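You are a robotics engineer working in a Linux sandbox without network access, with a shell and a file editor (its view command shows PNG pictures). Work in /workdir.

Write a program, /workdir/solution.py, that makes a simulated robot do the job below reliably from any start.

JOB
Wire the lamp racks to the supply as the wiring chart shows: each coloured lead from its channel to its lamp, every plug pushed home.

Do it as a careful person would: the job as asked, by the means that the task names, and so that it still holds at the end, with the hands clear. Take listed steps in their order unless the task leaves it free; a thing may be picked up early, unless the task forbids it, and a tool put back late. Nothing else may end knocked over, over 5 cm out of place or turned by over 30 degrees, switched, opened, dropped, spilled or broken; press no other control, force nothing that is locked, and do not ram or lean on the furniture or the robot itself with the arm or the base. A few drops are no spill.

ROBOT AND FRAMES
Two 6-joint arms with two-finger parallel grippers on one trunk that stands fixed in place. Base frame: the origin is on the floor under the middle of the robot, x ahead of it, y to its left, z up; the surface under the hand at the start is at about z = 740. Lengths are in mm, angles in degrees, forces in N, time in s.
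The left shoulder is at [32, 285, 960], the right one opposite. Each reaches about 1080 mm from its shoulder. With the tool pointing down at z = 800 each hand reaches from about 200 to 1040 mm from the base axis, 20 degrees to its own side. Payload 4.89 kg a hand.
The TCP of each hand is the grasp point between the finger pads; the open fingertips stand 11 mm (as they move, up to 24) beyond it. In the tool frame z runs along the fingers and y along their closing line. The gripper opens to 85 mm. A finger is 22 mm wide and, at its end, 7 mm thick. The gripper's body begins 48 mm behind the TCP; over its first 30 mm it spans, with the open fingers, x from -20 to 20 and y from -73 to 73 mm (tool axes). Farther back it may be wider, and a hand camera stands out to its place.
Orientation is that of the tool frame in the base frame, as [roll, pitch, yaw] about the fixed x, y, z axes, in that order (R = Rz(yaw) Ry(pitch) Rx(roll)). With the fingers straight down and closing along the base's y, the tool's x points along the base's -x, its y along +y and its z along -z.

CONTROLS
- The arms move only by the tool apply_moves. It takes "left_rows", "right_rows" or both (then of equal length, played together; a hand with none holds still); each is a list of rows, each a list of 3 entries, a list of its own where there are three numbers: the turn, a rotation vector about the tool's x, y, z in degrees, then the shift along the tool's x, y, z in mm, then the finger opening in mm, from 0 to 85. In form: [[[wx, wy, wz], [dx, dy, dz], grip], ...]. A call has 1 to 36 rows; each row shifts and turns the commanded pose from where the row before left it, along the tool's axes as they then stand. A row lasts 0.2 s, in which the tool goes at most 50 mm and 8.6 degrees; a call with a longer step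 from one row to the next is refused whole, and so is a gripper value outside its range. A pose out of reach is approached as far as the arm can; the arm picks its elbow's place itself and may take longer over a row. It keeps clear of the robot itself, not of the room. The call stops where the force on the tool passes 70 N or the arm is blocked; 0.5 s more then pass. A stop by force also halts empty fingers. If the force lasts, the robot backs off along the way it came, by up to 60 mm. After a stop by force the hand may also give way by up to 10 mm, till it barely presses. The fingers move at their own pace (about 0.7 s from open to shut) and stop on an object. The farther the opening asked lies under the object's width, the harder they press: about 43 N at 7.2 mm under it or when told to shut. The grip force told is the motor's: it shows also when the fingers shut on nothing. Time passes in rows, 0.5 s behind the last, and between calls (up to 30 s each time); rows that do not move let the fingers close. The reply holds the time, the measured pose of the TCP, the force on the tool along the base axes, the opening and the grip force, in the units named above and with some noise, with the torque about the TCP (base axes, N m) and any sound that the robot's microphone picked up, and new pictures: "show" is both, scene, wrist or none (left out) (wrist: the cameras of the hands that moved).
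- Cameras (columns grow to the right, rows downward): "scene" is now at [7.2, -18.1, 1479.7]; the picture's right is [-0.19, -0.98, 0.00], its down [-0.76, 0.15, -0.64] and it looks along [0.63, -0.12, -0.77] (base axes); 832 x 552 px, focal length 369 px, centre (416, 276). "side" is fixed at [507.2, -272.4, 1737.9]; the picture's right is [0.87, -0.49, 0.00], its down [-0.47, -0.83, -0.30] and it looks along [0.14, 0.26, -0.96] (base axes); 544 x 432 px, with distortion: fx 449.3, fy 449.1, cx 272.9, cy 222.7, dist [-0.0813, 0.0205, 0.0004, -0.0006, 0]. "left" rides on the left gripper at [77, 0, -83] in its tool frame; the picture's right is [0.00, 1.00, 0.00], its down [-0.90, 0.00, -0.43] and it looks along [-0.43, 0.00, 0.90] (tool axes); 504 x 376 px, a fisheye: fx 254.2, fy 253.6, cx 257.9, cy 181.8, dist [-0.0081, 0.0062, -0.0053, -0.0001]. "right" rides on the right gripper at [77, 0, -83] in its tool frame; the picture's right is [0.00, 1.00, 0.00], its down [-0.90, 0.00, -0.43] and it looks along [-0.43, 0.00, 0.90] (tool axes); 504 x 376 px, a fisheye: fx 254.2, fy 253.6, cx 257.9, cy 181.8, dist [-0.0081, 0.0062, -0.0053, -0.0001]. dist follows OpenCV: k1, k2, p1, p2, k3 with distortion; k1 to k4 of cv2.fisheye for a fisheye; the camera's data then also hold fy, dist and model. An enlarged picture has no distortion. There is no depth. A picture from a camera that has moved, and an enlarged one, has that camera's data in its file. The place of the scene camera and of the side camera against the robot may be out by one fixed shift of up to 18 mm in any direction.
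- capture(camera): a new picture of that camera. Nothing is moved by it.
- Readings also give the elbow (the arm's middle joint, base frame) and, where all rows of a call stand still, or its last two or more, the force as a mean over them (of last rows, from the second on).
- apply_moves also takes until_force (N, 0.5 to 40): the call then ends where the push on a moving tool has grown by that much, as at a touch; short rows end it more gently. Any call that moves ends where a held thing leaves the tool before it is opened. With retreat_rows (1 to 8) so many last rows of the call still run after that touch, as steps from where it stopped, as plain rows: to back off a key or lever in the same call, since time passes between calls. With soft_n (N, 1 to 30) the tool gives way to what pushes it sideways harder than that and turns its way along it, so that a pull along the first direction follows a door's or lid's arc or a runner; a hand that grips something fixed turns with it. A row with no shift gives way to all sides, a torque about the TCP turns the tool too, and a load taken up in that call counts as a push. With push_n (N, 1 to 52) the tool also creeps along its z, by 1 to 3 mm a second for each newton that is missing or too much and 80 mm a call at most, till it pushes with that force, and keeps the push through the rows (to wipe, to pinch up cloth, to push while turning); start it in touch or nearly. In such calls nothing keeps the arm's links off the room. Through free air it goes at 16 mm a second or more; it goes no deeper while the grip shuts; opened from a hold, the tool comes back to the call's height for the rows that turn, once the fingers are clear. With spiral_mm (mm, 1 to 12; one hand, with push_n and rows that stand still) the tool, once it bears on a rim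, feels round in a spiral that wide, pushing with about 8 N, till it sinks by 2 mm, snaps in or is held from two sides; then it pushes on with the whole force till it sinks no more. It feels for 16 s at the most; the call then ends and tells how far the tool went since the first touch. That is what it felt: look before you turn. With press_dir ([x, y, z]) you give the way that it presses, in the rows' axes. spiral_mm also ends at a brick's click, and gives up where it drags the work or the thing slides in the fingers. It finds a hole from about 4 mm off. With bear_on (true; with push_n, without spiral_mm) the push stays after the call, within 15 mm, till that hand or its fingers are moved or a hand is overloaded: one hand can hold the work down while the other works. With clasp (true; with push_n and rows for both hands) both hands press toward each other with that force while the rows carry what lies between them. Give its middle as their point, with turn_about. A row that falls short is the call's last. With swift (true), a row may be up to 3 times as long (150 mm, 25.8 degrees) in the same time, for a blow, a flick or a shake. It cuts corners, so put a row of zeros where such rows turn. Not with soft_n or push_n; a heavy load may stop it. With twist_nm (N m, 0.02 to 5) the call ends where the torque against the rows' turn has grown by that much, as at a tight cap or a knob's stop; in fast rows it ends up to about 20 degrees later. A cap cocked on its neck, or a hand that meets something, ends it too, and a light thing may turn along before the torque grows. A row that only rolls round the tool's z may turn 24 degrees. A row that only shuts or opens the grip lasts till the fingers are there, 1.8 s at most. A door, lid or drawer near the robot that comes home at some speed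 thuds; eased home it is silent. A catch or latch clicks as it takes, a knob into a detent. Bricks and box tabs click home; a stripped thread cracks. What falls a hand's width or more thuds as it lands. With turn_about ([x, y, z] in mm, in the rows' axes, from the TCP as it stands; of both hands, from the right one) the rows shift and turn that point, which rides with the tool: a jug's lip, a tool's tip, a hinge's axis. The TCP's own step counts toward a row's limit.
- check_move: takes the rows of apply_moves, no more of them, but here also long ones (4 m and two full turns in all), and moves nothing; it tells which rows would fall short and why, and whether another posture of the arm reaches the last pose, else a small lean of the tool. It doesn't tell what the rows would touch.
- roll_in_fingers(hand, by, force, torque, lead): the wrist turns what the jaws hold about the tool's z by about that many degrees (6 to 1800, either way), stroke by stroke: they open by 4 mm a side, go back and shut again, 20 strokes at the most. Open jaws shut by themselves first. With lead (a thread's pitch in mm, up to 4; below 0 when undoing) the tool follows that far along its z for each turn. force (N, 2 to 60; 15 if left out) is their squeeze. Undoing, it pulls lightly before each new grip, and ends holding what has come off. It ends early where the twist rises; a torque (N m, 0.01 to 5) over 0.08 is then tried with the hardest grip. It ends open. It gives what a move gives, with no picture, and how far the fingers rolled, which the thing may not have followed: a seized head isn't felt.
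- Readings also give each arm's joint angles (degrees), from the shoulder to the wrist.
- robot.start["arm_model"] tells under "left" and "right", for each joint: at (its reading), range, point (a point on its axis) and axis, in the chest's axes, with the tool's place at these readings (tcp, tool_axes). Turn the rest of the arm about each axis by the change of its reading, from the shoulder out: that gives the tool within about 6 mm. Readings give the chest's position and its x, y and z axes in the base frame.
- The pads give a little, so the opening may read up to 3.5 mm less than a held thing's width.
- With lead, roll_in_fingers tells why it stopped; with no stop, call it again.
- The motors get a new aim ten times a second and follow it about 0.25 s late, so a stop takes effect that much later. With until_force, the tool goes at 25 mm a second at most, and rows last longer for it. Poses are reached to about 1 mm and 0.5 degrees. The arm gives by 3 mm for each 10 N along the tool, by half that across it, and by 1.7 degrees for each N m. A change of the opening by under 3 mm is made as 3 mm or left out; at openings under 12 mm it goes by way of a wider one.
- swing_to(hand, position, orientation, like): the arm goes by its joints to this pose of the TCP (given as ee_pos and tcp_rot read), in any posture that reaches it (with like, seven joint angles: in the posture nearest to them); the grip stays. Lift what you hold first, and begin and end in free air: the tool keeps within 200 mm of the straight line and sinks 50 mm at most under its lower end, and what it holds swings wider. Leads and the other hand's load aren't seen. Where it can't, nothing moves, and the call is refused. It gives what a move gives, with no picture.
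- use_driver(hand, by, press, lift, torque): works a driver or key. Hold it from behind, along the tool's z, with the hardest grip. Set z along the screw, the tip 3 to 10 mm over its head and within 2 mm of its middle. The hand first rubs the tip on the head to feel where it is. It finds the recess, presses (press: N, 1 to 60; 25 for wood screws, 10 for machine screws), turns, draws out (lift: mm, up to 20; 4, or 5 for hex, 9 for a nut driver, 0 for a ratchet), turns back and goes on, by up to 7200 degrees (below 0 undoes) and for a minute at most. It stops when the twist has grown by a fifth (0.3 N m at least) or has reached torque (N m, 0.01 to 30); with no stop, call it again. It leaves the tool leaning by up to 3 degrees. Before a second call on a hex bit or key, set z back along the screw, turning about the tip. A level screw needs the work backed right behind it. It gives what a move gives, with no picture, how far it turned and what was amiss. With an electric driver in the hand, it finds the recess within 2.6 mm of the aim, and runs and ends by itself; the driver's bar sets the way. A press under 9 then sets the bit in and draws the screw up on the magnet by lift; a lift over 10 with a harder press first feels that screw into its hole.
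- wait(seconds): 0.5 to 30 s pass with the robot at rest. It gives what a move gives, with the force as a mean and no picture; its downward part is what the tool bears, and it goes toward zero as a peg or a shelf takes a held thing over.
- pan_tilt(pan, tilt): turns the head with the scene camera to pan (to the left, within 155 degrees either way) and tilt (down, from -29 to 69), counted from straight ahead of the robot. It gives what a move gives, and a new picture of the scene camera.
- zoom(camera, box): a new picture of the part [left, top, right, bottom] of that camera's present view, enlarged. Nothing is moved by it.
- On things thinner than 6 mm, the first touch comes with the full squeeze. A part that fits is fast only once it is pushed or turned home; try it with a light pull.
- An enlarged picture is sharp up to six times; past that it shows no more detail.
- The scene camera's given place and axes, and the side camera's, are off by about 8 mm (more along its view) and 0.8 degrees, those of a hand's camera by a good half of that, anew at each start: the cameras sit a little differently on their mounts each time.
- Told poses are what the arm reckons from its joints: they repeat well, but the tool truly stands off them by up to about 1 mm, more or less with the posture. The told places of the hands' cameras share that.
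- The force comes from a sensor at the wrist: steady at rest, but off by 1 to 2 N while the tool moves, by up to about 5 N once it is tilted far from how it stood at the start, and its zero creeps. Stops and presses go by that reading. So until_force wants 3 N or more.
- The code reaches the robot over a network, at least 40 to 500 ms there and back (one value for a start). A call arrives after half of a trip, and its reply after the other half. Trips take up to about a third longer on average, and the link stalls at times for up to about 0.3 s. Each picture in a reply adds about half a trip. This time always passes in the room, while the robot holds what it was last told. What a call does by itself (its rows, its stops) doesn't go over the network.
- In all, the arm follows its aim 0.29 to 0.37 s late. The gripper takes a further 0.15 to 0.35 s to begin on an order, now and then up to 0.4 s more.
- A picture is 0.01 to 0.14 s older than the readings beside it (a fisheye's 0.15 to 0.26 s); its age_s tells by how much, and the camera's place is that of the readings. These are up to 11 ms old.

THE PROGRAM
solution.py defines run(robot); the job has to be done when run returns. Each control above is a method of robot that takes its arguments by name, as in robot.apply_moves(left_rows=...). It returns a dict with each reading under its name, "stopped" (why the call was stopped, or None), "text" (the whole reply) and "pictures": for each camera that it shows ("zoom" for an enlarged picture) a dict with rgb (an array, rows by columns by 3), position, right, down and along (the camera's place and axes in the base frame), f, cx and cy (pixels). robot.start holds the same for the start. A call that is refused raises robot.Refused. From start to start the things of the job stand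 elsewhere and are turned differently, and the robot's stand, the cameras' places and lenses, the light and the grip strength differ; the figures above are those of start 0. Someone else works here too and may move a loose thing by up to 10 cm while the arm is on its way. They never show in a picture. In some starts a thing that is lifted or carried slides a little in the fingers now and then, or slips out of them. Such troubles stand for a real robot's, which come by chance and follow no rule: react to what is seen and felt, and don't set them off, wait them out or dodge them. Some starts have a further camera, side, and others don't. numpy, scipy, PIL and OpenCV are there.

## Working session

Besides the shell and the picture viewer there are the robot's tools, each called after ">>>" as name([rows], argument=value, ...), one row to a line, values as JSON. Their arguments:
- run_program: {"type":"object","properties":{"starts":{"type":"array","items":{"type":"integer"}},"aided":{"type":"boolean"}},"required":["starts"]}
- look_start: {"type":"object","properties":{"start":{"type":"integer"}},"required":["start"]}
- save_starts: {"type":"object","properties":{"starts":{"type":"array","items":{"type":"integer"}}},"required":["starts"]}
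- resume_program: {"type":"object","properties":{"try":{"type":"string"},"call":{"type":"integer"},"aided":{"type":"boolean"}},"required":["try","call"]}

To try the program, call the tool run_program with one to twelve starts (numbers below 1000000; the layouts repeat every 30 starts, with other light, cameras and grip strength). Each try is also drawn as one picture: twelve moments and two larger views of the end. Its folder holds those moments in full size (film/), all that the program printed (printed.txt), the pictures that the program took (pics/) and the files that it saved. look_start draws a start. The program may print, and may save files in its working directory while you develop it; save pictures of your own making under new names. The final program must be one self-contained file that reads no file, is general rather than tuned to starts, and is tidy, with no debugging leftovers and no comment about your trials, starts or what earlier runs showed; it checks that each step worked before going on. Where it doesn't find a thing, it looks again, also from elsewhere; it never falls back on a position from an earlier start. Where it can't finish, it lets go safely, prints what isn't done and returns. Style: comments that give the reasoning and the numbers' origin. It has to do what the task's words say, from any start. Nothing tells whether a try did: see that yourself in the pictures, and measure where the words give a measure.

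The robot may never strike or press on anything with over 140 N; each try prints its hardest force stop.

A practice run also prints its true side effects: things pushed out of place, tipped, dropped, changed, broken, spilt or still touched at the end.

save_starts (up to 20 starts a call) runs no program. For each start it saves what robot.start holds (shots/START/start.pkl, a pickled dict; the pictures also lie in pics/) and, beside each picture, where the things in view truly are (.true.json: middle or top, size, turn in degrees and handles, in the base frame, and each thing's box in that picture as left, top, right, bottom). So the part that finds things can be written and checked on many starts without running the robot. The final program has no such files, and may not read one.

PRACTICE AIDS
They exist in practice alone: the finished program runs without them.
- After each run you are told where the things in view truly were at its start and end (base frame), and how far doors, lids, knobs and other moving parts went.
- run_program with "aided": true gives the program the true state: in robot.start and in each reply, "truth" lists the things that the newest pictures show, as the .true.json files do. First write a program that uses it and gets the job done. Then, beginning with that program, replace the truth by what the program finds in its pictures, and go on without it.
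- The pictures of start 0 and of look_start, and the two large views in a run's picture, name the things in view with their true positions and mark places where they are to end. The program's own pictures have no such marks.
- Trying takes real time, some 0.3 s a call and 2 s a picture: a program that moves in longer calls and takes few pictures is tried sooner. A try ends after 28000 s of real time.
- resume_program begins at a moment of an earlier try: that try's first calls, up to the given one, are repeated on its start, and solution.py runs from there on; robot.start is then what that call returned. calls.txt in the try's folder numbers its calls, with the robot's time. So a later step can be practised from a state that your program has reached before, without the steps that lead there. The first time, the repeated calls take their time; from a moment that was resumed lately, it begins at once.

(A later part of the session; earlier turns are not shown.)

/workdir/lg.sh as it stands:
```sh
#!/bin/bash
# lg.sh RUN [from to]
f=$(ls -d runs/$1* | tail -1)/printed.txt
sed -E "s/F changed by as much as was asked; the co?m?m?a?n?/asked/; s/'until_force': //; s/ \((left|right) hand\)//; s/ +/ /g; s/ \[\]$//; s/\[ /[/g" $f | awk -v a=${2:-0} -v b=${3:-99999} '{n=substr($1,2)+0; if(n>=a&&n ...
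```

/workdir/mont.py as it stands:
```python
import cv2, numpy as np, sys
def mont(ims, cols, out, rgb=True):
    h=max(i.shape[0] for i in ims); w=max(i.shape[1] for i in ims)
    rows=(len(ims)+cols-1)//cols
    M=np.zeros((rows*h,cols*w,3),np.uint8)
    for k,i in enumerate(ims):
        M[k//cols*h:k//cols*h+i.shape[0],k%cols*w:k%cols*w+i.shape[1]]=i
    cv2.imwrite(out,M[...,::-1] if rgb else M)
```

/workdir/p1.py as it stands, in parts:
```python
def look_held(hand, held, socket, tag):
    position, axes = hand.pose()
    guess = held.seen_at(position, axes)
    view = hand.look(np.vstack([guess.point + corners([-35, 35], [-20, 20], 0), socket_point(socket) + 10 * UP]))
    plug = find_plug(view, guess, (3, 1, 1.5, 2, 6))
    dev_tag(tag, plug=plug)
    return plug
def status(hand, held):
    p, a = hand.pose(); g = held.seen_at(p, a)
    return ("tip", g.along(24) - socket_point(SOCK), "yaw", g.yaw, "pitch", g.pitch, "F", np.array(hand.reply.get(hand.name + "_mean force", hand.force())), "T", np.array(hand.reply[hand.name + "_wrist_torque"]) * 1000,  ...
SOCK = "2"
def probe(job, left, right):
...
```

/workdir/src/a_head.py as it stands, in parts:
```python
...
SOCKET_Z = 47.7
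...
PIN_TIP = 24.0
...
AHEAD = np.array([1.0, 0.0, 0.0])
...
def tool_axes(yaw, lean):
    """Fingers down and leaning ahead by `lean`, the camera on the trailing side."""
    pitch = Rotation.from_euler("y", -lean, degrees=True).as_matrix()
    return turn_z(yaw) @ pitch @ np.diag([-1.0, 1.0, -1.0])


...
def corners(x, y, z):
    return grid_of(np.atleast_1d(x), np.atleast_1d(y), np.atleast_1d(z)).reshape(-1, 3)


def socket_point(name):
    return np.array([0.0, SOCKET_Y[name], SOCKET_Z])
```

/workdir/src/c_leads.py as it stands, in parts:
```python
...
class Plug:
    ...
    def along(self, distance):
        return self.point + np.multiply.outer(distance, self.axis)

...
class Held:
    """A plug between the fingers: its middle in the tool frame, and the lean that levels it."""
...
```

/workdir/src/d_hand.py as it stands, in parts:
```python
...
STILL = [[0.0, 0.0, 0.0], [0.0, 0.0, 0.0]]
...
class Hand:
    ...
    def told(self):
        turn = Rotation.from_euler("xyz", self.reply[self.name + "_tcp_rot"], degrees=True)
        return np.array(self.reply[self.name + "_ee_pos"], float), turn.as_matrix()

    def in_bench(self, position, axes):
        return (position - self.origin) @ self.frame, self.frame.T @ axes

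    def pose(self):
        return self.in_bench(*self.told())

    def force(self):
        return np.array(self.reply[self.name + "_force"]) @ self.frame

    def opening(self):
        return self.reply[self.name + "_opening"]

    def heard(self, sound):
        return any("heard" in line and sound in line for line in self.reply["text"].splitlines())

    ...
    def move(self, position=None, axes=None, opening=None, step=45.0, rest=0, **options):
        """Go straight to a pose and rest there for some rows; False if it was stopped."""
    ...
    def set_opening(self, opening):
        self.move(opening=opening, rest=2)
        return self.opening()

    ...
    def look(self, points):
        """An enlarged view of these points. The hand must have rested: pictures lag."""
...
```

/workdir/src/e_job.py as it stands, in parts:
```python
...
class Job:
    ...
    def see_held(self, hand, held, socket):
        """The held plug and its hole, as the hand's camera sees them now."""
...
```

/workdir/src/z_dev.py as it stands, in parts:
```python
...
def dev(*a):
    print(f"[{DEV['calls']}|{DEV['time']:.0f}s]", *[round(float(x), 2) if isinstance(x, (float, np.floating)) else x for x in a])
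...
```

>>> resume_program(try="011_start4", call=89, aided=true)

```text
start 4: the program ran to its end; ended at 230 s after 23 calls; force stops 0; side effects: bi yellow lead b is still touched; picture: runs/012_start4/film.png
truly, at the start (base frame, mm): red lead middle [659.0, 252.0, 744.0]; red plug middle [783.0, 248.0, 746.0], turned -97.0 degrees; red plug middle [751.0, 199.0, 746.0], turned -100.0 degrees; yellow lead middle [665.0, 313.0, 743.0]; yellow plug middle [773.0, 355.0, 746.0], turned -83.0 degrees; yellow plug middle [780.0, 299.0, 746.0], turned -83.0 degrees; blue lead middle [652.0, 137.0, 743.0]; blue plug middle [765.0, 127.0, 746.0], turned -109.0 degrees; blue plug middle [750.0, 74.0, 746.0], turned -111.0 degrees; green lead middle [621.0, -156.0, 743.0]; green plug middle [734.0, -136.0, 746.0], turned -95.0 degrees; green plug middle [730.0, -192.0, 746.0], turned -95.0 degrees; white lead middle [595.0, -34.0, 743.0]; white plug middle [694.0, 25.0, 746.0], turned -74.0 degrees; white plug middle [710.0, -29.0, 746.0], turned -74.0 degrees; black lead middle [649.0, -264.0, 743.0]
truly, at the end (base frame, mm): red lead middle [717.0, 226.0, 767.0]; red plug middle [816.0, 335.0, 788.0], turned -89.0 degrees; red plug middle [816.0, 140.0, 788.0], turned -90.0 degrees; yellow lead middle [713.0, 209.0, 754.0]; yellow plug middle [785.0, 356.0, 747.0], turned -43.0 degrees; yellow plug middle [812.0, 95.0, 786.0], turned -89.0 degrees; blue lead middle [652.0, 137.0, 743.0]; blue plug middle [765.0, 127.0, 746.0], turned -109.0 degrees; blue plug middle [750.0, 74.0, 746.0], turned -111.0 degrees; green lead middle [621.0, -156.0, 743.0]; green plug middle [734.0, -136.0, 746.0], turned -95.0 degrees; green plug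 middle [730.0, -192.0, 746.0], turned -95.0 degrees; white lead middle [595.0, -34.0, 743.0]; white plug middle [694.0, 25.0, 746.0], turned -74.0 degrees; white plug middle [710.0, -29.0, 746.0], turned -74.0 degrees; black lead middle [649.0, -264.0, 743.0]
[91|196s] before [-4.   0.  21.5] moved [-0.2  0.2  0.1] 0.44 0.23 0.74 hole [ 0.   0.2 -0.8] 0.93
[93|200s] 0 tip [-1.6  0.4 -0.7] yaw 0.57 pitch 0.24 F [-0.7  1.1  0.1] T [-140. -100.  -70.] 12.7 29.0 
[94|202s] 1 tip [-0.1  0.6 -0.5] yaw 0.57 pitch 0.24 F [-0.5  1.   0. ] T [-140.  -80.  -60.] 12.7 28.3 
[95|204s] 2 tip [ 1.5  0.3 -0.2] yaw 0.57 pitch 0.24 F [-1.8  0.8  0. ] T [-160.  -80.  -70.] 12.7 28.9 
[96|205s] 3 tip [ 2.5 -0.  -0.3] yaw 0.57 pitch 0.14 F [-3.4  1.3  0.2] T [-230.  -10.  -90.] 12.7 29.0 
[97|207s] 4 tip [ 3.   0.1 -0.4] yaw 0.57 pitch 0.04 F [-5.8  1.6  0.5] T [-160.   50.  -70.] 12.7 28.7 
[98|207s]    seen tip [ 2.5  0.3 -0.1] 0.54 -0.17 0.74
[99|210s] 5 tip [ 3.8 -0.  -0.5] yaw 0.69 pitch -0.06 F [-8.5  2.1  1.1] T [-140.   20.  -40.] 12.7 29.3 
[100|211s] 6 tip [ 4.5 -0.1 -0.5] yaw 0.69 pitch -0.16 F [-11.1   2.5   1.9] T [-150.   70.  -30.] 12.7 29.1 
[101|213s] 7 tip [ 4.7 -0.1 -0.5] yaw 0.69 pitch -0.36 F [-13.7   2.7   2.6] T [-140.  100.  -20.] 12.7 29.0 
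[102|213s]    seen tip [ 4.1 -0.  -0.2] 0.43 -0.73 0.74
[103|216s] 8 tip [ 5.9 -0.2 -1.3] yaw 0.59 pitch -0.56 F [-16.6   2.6   1.8] T [-110.  150.    0.] 12.7 28.8 
[104|217s] 9 tip [ 6.2 -0.1 -1.5] yaw 0.7 pitch -0.66 F [-18.4   2.9   1.5] T [-60. 220.  20.] 12.7 28.4 
[105|219s] 10 tip [ 6.6 -0.1 -1.7] yaw 0.7 pitch -0.86 F [-22.2   3.2   2. ] T [-20. 290.  40.] 12.7 28.9 
[106|219s]    seen tip [4.8 0.2 0.4] 0.87 3.36 0.71
[107|222s] 11 tip [ 8.3  0.  -1.2] yaw 0.7 pitch -0.86 F [-24.1   3.5   2.6] T [-40. 340.  30.] 12.7 28.8 
[108|223s] 12 tip [ 9.5 -0.1 -1. ] yaw 0.7 pitch -0.96 F [-21.8   3.1   2.5] T [-10. 390.  20.] 12.7 28.5 
[109|225s] 13 tip [11.  -0.1 -0.7] yaw 0.7 pitch -0.96 F [-23.3   3.3   4.1] T [-10. 400.  10.] 12.7 28.9 
[110|225s]    seen tip [4.6 0.2 0.5] 0.92 2.35 0.76
[111|228s] 14 tip [12.4  0.2 -0.6] yaw 0.6 pitch -1.06 F [-25.    3.7   3.8] T [-10. 450.  40.] 12.7 28.6 
[112|230s] 15 tip [13.4 -0.  -0.3] yaw 0.6 pitch -1.16 F [-25.5   3.9   4. ] T [-30. 490.  30.] 12.7 28.8
```

```bash
cd /workdir; ls runs | tail -2; W=200 ./lg.sh 012; python3 show.py 012 all
```

```text
011_start4
012_start4
[91|196s] before [-4. 0. 21.5] moved [-0.2 0.2 0.1] 0.44 0.23 0.74 hole [0. 0.2 -0.8] 0.93
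[93|200s] 0 tip [-1.6 0.4 -0.7] yaw 0.57 pitch 0.24 F [-0.7 1.1 0.1] T [-140. -100. -70.] 12.7 29.0 
[94|202s] 1 tip [-0.1 0.6 -0.5] yaw 0.57 pitch 0.24 F [-0.5 1. 0. ] T [-140. -80. -60.] 12.7 28.3 
[95|204s] 2 tip [1.5 0.3 -0.2] yaw 0.57 pitch 0.24 F [-1.8 0.8 0. ] T [-160. -80. -70.] 12.7 28.9 
[96|205s] 3 tip [2.5 -0. -0.3] yaw 0.57 pitch 0.14 F [-3.4 1.3 0.2] T [-230. -10. -90.] 12.7 29.0 
[97|207s] 4 tip [3. 0.1 -0.4] yaw 0.57 pitch 0.04 F [-5.8 1.6 0.5] T [-160. 50. -70.] 12.7 28.7 
[98|207s] seen tip [2.5 0.3 -0.1] 0.54 -0.17 0.74
[99|210s] 5 tip [3.8 -0. -0.5] yaw 0.69 pitch -0.06 F [-8.5 2.1 1.1] T [-140. 20. -40.] 12.7 29.3 
[100|211s] 6 tip [4.5 -0.1 -0.5] yaw 0.69 pitch -0.16 F [-11.1 2.5 1.9] T [-150. 70. -30.] 12.7 29.1 
[101|213s] 7 tip [4.7 -0.1 -0.5] yaw 0.69 pitch -0.36 F [-13.7 2.7 2.6] T [-140. 100. -20.] 12.7 29.0 
[102|213s] seen tip [4.1 -0. -0.2] 0.43 -0.73 0.74
[103|216s] 8 tip [5.9 -0.2 -1.3] yaw 0.59 pitch -0.56 F [-16.6 2.6 1.8] T [-110. 150. 0.] 12.7 28.8 
[104|217s] 9 tip [6.2 -0.1 -1.5] yaw 0.7 pitch -0.66 F [-18.4 2.9 1.5] T [-60. 220. 20.] 12.7 28.4 
[105|219s] 10 tip [6.6 -0.1 -1.7] yaw 0.7 pitch -0.86 F [-22.2 3.2 2. ] T [-20. 290. 40.] 12.7 28.9 
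[106|219s] seen tip [4.8 0.2 0.4] 0.87 3.36 0.71
[107|222s] 11 tip [8.3 0. -1.2] yaw 0.7 pitch -0.86 F [-24.1 3.5 2.6] T [-40. 340. 30.] 12.7 28.8 
[108|223s] 12 tip [9.5 -0.1 -1. ] yaw 0.7 pitch -0.96 F [-21.8 3.1 2.5] T [-10. 390. 20.] 12.7 28.5 
[109|225s] 13 tip [11. -0.1 -0.7] yaw 0.7 pitch -0.96 F [-23.3 3.3 4.1] T [-10. 400. 10.] 12.7 28.9 
[110|225s] seen tip [4.6 0.2 0.5] 0.92 2.35 0.76
[111|228s] 14 tip [12.4 0.2 -0.6] yaw 0.6 pitch -1.06 F [-25. 3.7 3.8] T [-10. 450. 40.] 12.7 28.6 
[112|230s] 15 tip [13.4 -0. -0.3] yaw 0.6 pitch -1.16 F [-25.5 3.9 4. ] T [-30. 490. 30.] 12.7 28.8 
runs/012_start4 5
```

```bash
cd /workdir && python3 - <<'E'
s=open('p1.py').read()
open('p0.py','w').write(s[:s.index('SOCK = "2"')])
E
cat p0.py > p2.py; cat >> p2.py <<'E'
SOCK = "2"
def probe(job, left, right):
    hand = left; held = Held("yellow", np.array([-4., 0, 21.5]), 12 - 0.74)
    hand.move(rest=2)
    plug, hole = job.see_held(hand, held, SOCK)
    tip = plug.along(PIN_TIP)
    goal = hand.in_bench(*hand.aim)[0] + [-3 - tip[0], hole[1] - tip[1], SOCKET_Z - tip[2]]
    axes = hand.in_bench(*hand.aim)[1]
    def raw(d, rest=2):
        n = int(np.ceil(np.linalg.norm(d) / 1.5))
        hand.reply = hand.robot.apply_moves(left_rows=[[[0, 0, 0], (hand.aim[1].T @ d / n).tolist(), 0]] * n + [STILL + [0]] * rest)
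    hand.move(goal, step=3)
    for off in ((0, 1.2), (0, 2.2), (0.9, 1.2), (-0.9, 1.2)):
        o = np.r_[0, off]
        raw(o, 0); raw(np.array([14., 0, 0]))
        dev(off, *status(hand, held))
        if hand.heard("snap"): break
        raw(np.array([-14., 0, 0]), 0); raw(-o, 0)
    else:
        raw(np.array([14., 0, 1]))
        hand.reply = hand.robot.apply_moves(left_rows=[STILL + [0]] * 3, push_n=1, press_dir=(hand.aim[1].T @ AHEAD).tolist()) if 0 else hand.reply
        raw(np.array([-5., 0, 0]))
        dev("eased", *status(hand, held))
        hand.aim = hand.told()
        hand.set_opening(20)
        p = look_held(hand, held, SOCK, "free"); dev("   seen tip", p.along(24) - socket_point(SOCK), p.yaw, p.pitch, p.score)
        # shoulder push
        axes = tool_axes(0, 5)
        spot = p.along(-14 - 11 - 2.5); spot[2] = p.along(-14)[2]
        hand.move(spot - axes @ [0, 0, 15], axes, step=4, rest=1)
        hand.set_opening(9.5)
        dev("around boot", hand.pose()[0], hand.opening(), hand.force())
        hand.look(p.point + corners([-35, 35], [-20, 20], 0))
        for k in range(12):
            raw(np.array([1.5, 0, 0]), 3)
            dev(k, hand.pose()[0], hand.opening(), np.array(hand.reply["left_mean force"]), hand.heard("snap"))
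            if hand.heard("snap"): break
        hand.look(p.point + corners([-35, 35], [-20, 20], 0))
E
python3 build.py probe 011_start4 89 p2.py
```

```text
1205 lines
```

>>> resume_program(try="011_start4", call=89, aided=true)

```text
start 4: the program ran to its end; ended at 263 s after 36 calls; force stops 0; side effects: bi yellow lead b is still touched; bi yellow lead is still touched; picture: runs/013_start4/film.png
truly, at the start (base frame, mm): red lead middle [659.0, 252.0, 744.0]; red plug middle [783.0, 248.0, 746.0], turned -97.0 degrees; red plug middle [751.0, 199.0, 746.0], turned -100.0 degrees; yellow lead middle [665.0, 313.0, 743.0]; yellow plug middle [773.0, 355.0, 746.0], turned -83.0 degrees; yellow plug middle [780.0, 299.0, 746.0], turned -83.0 degrees; blue lead middle [652.0, 137.0, 743.0]; blue plug middle [765.0, 127.0, 746.0], turned -109.0 degrees; blue plug middle [750.0, 74.0, 746.0], turned -111.0 degrees; green lead middle [621.0, -156.0, 743.0]; green plug middle [734.0, -136.0, 746.0], turned -95.0 degrees; green plug middle [730.0, -192.0, 746.0], turned -95.0 degrees; white lead middle [595.0, -34.0, 743.0]; white plug middle [694.0, 25.0, 746.0], turned -74.0 degrees; white plug middle [710.0, -29.0, 746.0], turned -74.0 degrees; black lead middle [649.0, -264.0, 743.0]
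truly, at the end (base frame, mm): red lead middle [716.0, 230.0, 768.0]; red plug middle [816.0, 335.0, 788.0], turned -89.0 degrees; red plug middle [816.0, 140.0, 788.0], turned -90.0 degrees; yellow lead middle [716.0, 211.0, 756.0]; yellow plug middle [788.0, 357.0, 747.0], turned -39.0 degrees; yellow plug middle [815.0, 97.0, 787.0], turned -93.0 degrees; blue lead middle [652.0, 137.0, 743.0]; blue plug middle [765.0, 127.0, 746.0], turned -109.0 degrees; blue plug middle [750.0, 74.0, 746.0], turned -111.0 degrees; green lead middle [621.0, -156.0, 743.0]; green plug middle [734.0, -136.0, 746.0], turned -95.0 degrees; green plug middle [730.0, -192.0, 746.0], turned -95.0 degrees; white lead middle [595.0, -34.0, 743.0]; white plug middle [694.0, 25.0, 746.0], turned -74.0 degrees; white plug middle [710.0, -29.0, 746.0], turned -74.0 degrees; black lead middle [649.0, -264.0, 743.0]
[91|196s] before [-4.   0.  21.5] moved [-0.2  0.2  0.1] 0.51 0.26 0.74 hole [ 0.   0.2 -0.8] 0.93
[94|203s] (0, 1.2) tip [ 5.5  0.  -0.5] yaw 0.7 pitch -0.66 F [-17.3   2.9   1.4] T [-80. 270.  10.] 12.7 28.8 
[98|212s] (0, 2.2) tip [5.4 0.  0.9] yaw 0.7 pitch -0.66 F [-17.3   2.8   0.9] T [-100.  250.   10.] 12.7 29.1 
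[102|220s] (0.9, 1.2) tip [ 6.1 -0.2  1.9] yaw 0.57 pitch -0.46 F [-17.2   0.8   5.1] T [-80. 150. -40.] 12.7 28.7 
[106|229s] (-0.9, 1.2) tip [6.1 0.  1.1] yaw 0.58 pitch -0.36 F [-15.6   4.8   4.2] T [-10. 170.  70.] 12.7 29.2 
[110|238s] eased tip [ 4.7 -0.4  0.2] yaw 0.44 pitch -0.06 F [-6.8  1.8  0.9] T [-130.   90.  -30.] 12.7 29.0 
[112|241s]    seen tip [ 2.3 -0.3 -1.2] -3.5 -1.13 1.0
[114|246s] around boot [-48.7  68.6  62.2] 10.1 [-1.   0.2  0. ]
[116|248s] 0 [-48.9  68.8  61.8] 7.9 [-4.9 -0.3  0.3] False
[117|250s] 1 [-48.8  68.7  61.8] 7.9 [-9.5  1.2  1. ] False
[118|252s] 2 [-47.2  68.4  61.6] 7.9 [-10.2   1.6   0.9] False
[119|254s] 3 [-46.9  68.8  61.8] 7.9 [-12.2   0.2   0.3] False
[120|255s] 4 [-46.   68.5  60.9] 7.9 [-15.5   1.7   0.4] False
[121|257s] 5 [-45.4  68.7  60.5] 7.9 [-17.8   1.8  -0.1] False
[122|259s] 6 [-44.9  68.7  60.1] 7.9 [-20.1   0.7  -0.1] False
[123|261s] 7 [-43.6  67.8  60.2] 7.9 [-20.8  -0.5   0.3] False
[124|262s] 8 [-41.6  67.8  60.2] 7.9 [-20.9  -0.1   0. ] True
```

```bash
cd /workdir; python3 show.py 013 all
```

```text
runs/013_start4 4
```

View /workdir/v/a.png

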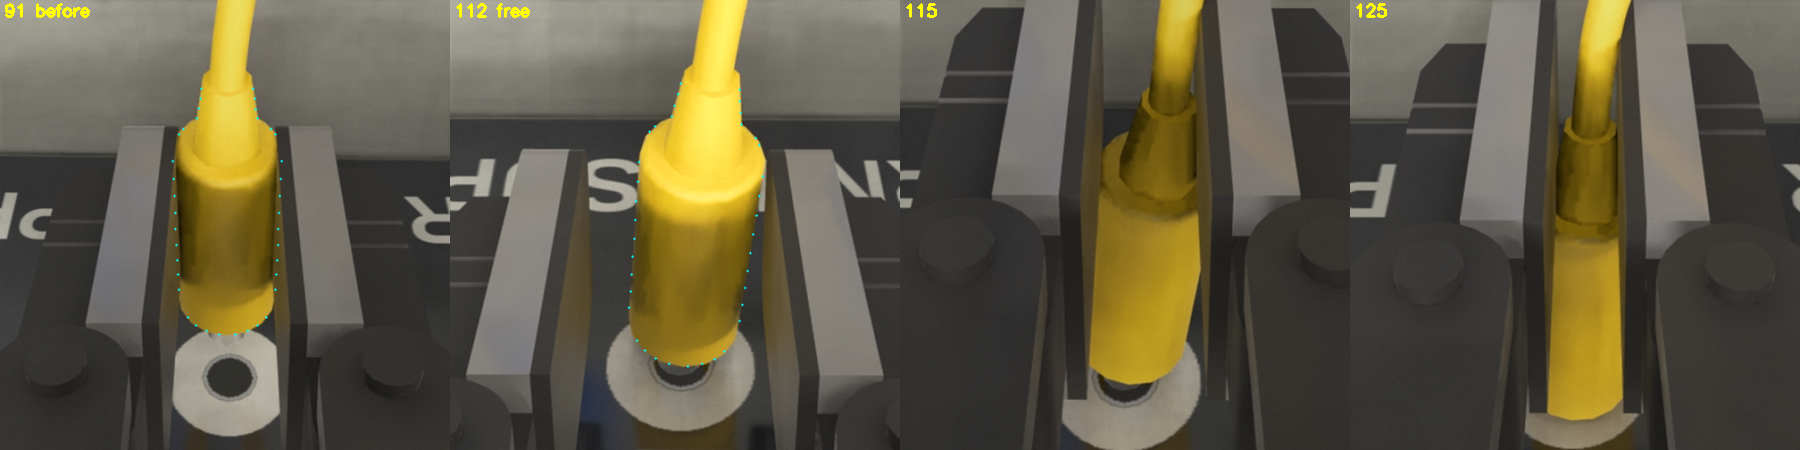

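```bash
cd /workdir
cat > second.py <<'E'
import re,sys,glob
Y={"A":305,"B":250,"C":195,"1":110,"2":66,"3":22,"4":-22,"5":-66,"6":-110,"D":-195,"E":-250,"F":-305}
for f in sorted(sum([glob.glob(f'runs/{a}*/printed.txt') for a in sys.argv[1:]],[])):
    print(f); opts={}; pend=None; done=set()
    for l in open(f):
        m=re.search(r'option (\w+) (\w) \[ *([-\d.]+) +([-\d.]+) *\] (-?\d+) \S+ (.*)',l)
        if m:
            c,s,x,y,a,rest=m.groups(); opts[c,s]=(round(float(x)),round(float(y)),int(a))
            if pend and pend[0]==c and s!=pend[1]:
                sg=1 if Y[pend[1]]>Y[s] else -1
                print(f"  {c:6} {pend[1]} from {pend[2]} out {(Y[pend[1]]-pend[2][1])*sg:4}  2nd {pend[3]} -> x {float(x):.0f} sep {(Y[pend[1]]-float(y))*sg:.0f} yaw {int(a)*sg} {rest}"); pend=None
        m=re.search(r'===== (\w+) (\w)',l)
        if m and m[1] not in done:
            o=[v for k,v in opts.items() if k[0]==m[1] and k[1]!=m[2]]
            pend=(m[1],m[2],opts[m[1],m[2]],o[0] if o else None); done.add(m[1])
E
python3 second.py 011; python3 show.py 011_start15 over 20 260
```

```text
runs/011_start0/printed.txt
  blue   B from (-47, 77, -34) out  173  2nd (-72, 25, -32) -> x -74 sep 219 yaw -52 (1, 12, 0) -222
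  green  4 from (-62, -140, 10) out  118  2nd (-53, -195, 10) -> x -50 sep 170 yaw -34 (0, 12, 0) -250
  black  6 from (-111, -256, -8) out  146  2nd (-118, -312, -10) -> x -114 sep 198 yaw -60 (0, 12, 0) -186
  yellow 2 from (-136, 270, 28) out  204  2nd (-161, 320, 28) -> x -158 sep 243 yaw -80 (1, 12, 0) -138
  white  5 from (-147, 1, 18) out  -67  2nd (-131, -53, 16) -> x -50 sep 9 yaw 18 None 150
runs/011_start15/printed.txt
  blue   B from (-44, 28, 20) out  222  2nd (-33, -30, 22) -> x -57 sep 276 yaw -42 (12, 12, -15) -196
  yellow 2 from (-94, 275, 22) out  209  2nd (-116, 327, 20) -> x -111 sep 257 yaw -56 (1, 12, 0) -184
  white  F from (-139, -85, -4) out  220  2nd (-106, 82, 22) -> x -116 sep 327 yaw -94 (0, 12, 0) -184
  black  6 from (-217, -179, 12) out   69  2nd (-204, -226, 16) -> x -165 sep 140 yaw -68 (0, 12, 0) -135
  red    A from (-111, 154, 2) out  151  2nd (-149, 152, -26) -> x -36 sep 156 yaw -30 None 136
  green  4 from (-114, -180, -54) out  158  2nd (-124, -194, -36) -> x -125 sep 183 yaw -58 (0, 12, 0) -175
runs/011_start4/printed.txt
  red    A from (-46, 218, -6) out   87  2nd (-79, 169, -10) -> x -76 sep 136 yaw -32 (0, 12, 0) -224
  yellow 2 from (-50, 270, 8) out  204  2nd (-57, 325, 10) -> x -43 sep 263 yaw -44 None 643
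  black  6 from (-68, -276, -6) out  166  2nd (-73, -332, -8) -> x -71 sep 216 yaw -50 (0, 12, 0) -229
  green  4 from (-95, -166, -4) out  144  2nd (-100, -222, -4) -> x -72 sep 216 yaw -42 (1, 12, 0) 222
  white  F from (-123, -50, 22) out  255  2nd (-135, -4, 18) -> x -138 sep 264 yaw -70 (12, 12, 25) 36
runs/011_start15 20
```

View /workdir/v/a.png

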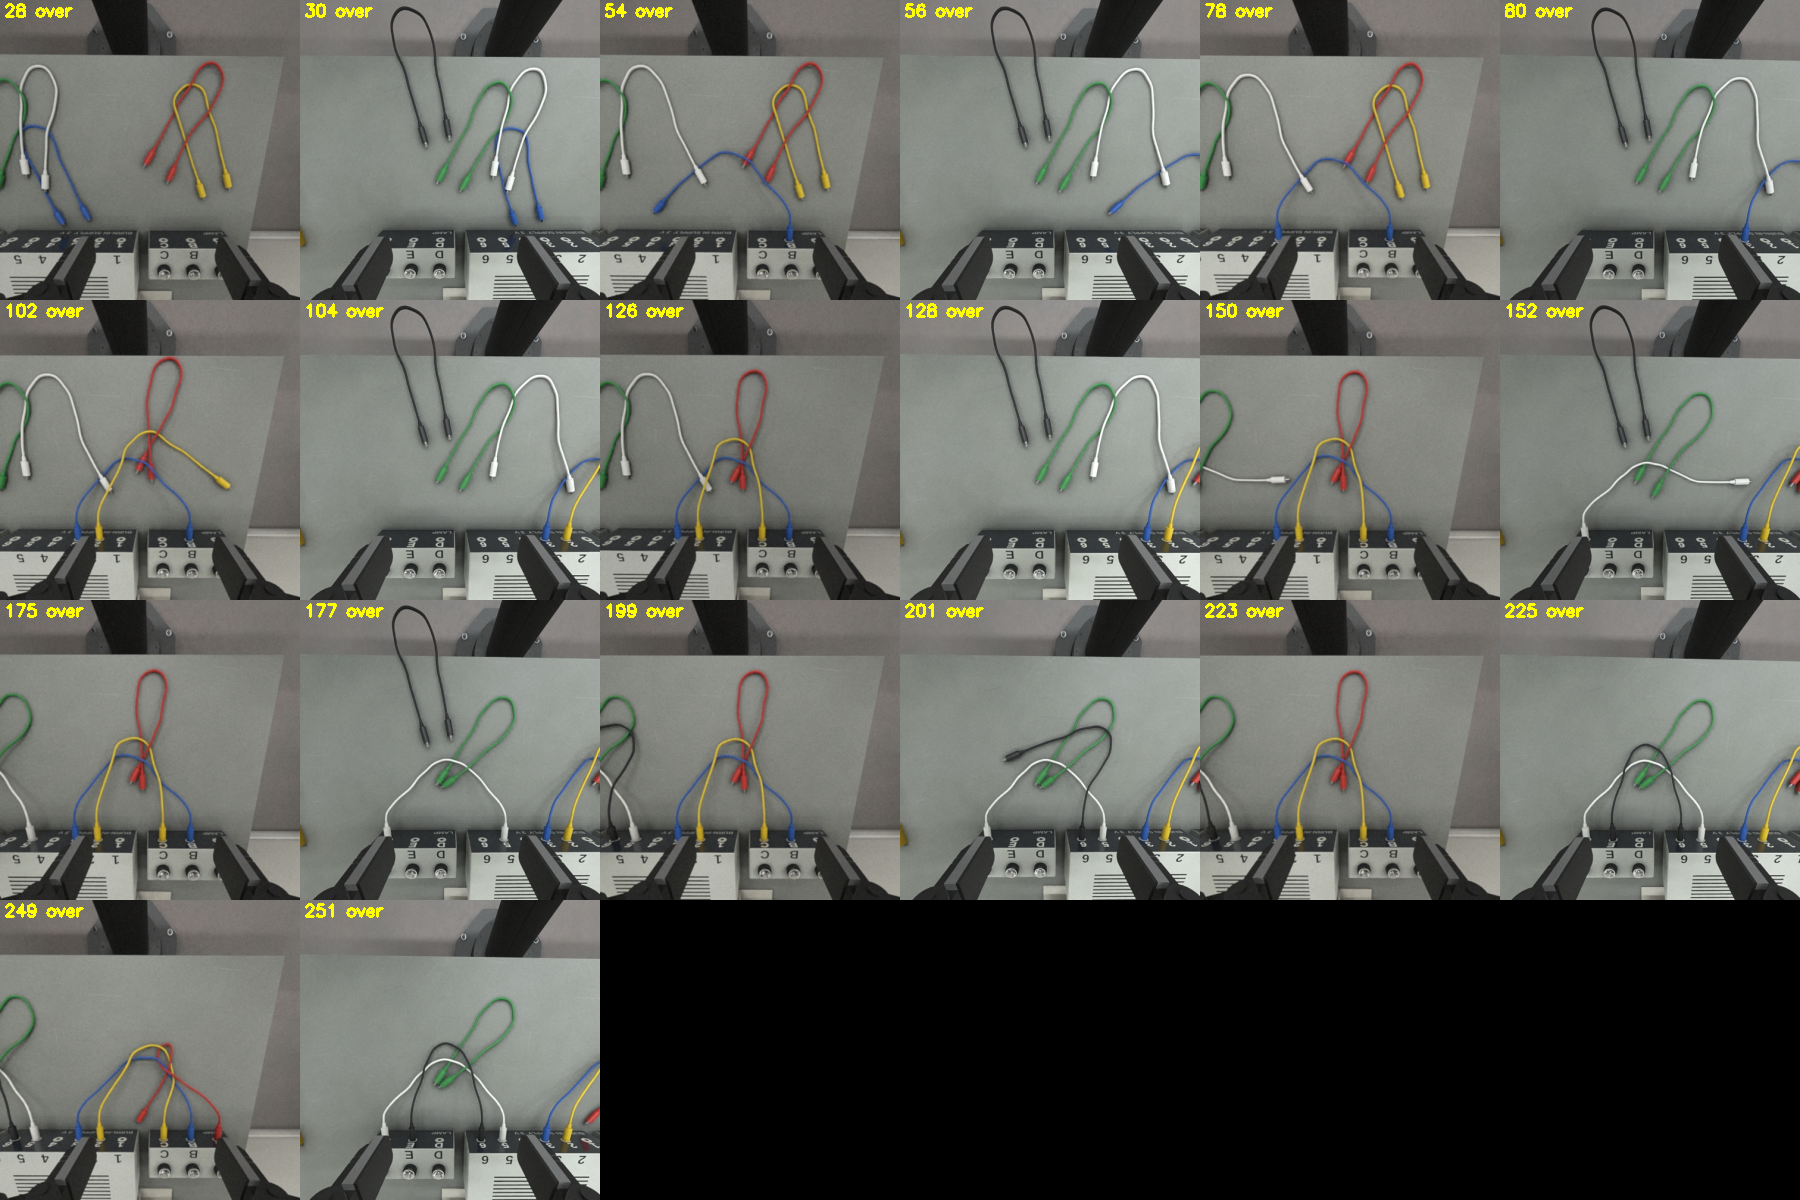

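```bash
cd /workdir && ls && wc -l src/*.py && cat build.py
```

```text
ba0.py
base.py
build.py
cal_left.pkl
cal_right.pkl
geo.py
glyphs.txt
lg.sh
mont.py
p0.py
p1.py
p2.py
pics
runs
second.py
shots
show.py
solution.py
src
start0
t1.py
t2.py
t3.py
t4.py
t5.py
t6.py
t7.py
v
  140 src/a_head.py
  185 src/b_station.py
  268 src/c_leads.py
  161 src/d_hand.py
  347 src/e_job.py
   51 src/z_dev.py
 1152 total
import sys,glob,pickle,base64,os
mode=sys.argv[1] if len(sys.argv)>1 else 'dev'
s=''.join(open(f).read() for f in sorted(glob.glob('src/[a-y]_*.py')))
if mode=='final': s=''.join(l for l in s.splitlines(True) if not l.rstrip().endswith('# dev')).rstrip()+'\n'
else:
    if mode in('probe','resume'):
        run=sorted(glob.glob('runs/'+sys.argv[2]+'*'))[-1]; call=int(sys.argv[3])
        V=pickle.load(open(run+'/views.pkl','rb'))
        st=None
        if os.path.exists(run+'/states.pkl'):
            S=pickle.load(open(run+'/states.pkl','rb')); k=max([c for c in S if c<=call],default=None); st=S.get(k); print('state of call',k,'of',sorted(S))
        S0=pickle.load(open('shots/0/start.pkl','rb'))
        hands={d['hand']:dict(origin=d['origin'],frame=d['frame'],cam=d['cam']) for d in V}
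        meta={h:dict(S0['pictures'][h],rgb=None) for h in('left','right')}
        s+='\nimport pickle,base64\nRESUME=pickle.loads(base64.b64decode(%r))\n'%base64.b64encode(pickle.dumps(dict(hands=hands,meta=meta,state=st,call=call,mode=mode)))
        if mode=='probe': s+=open(sys.argv[4]).read()+'\n'
    else: s+='\nRESUME=None\n'
    s+='\n'+open('src/z_dev.py').read()
compile(s,'solution.py','exec')
open('solution.py','w').write(s); print(len(s.splitlines()),'lines')
```

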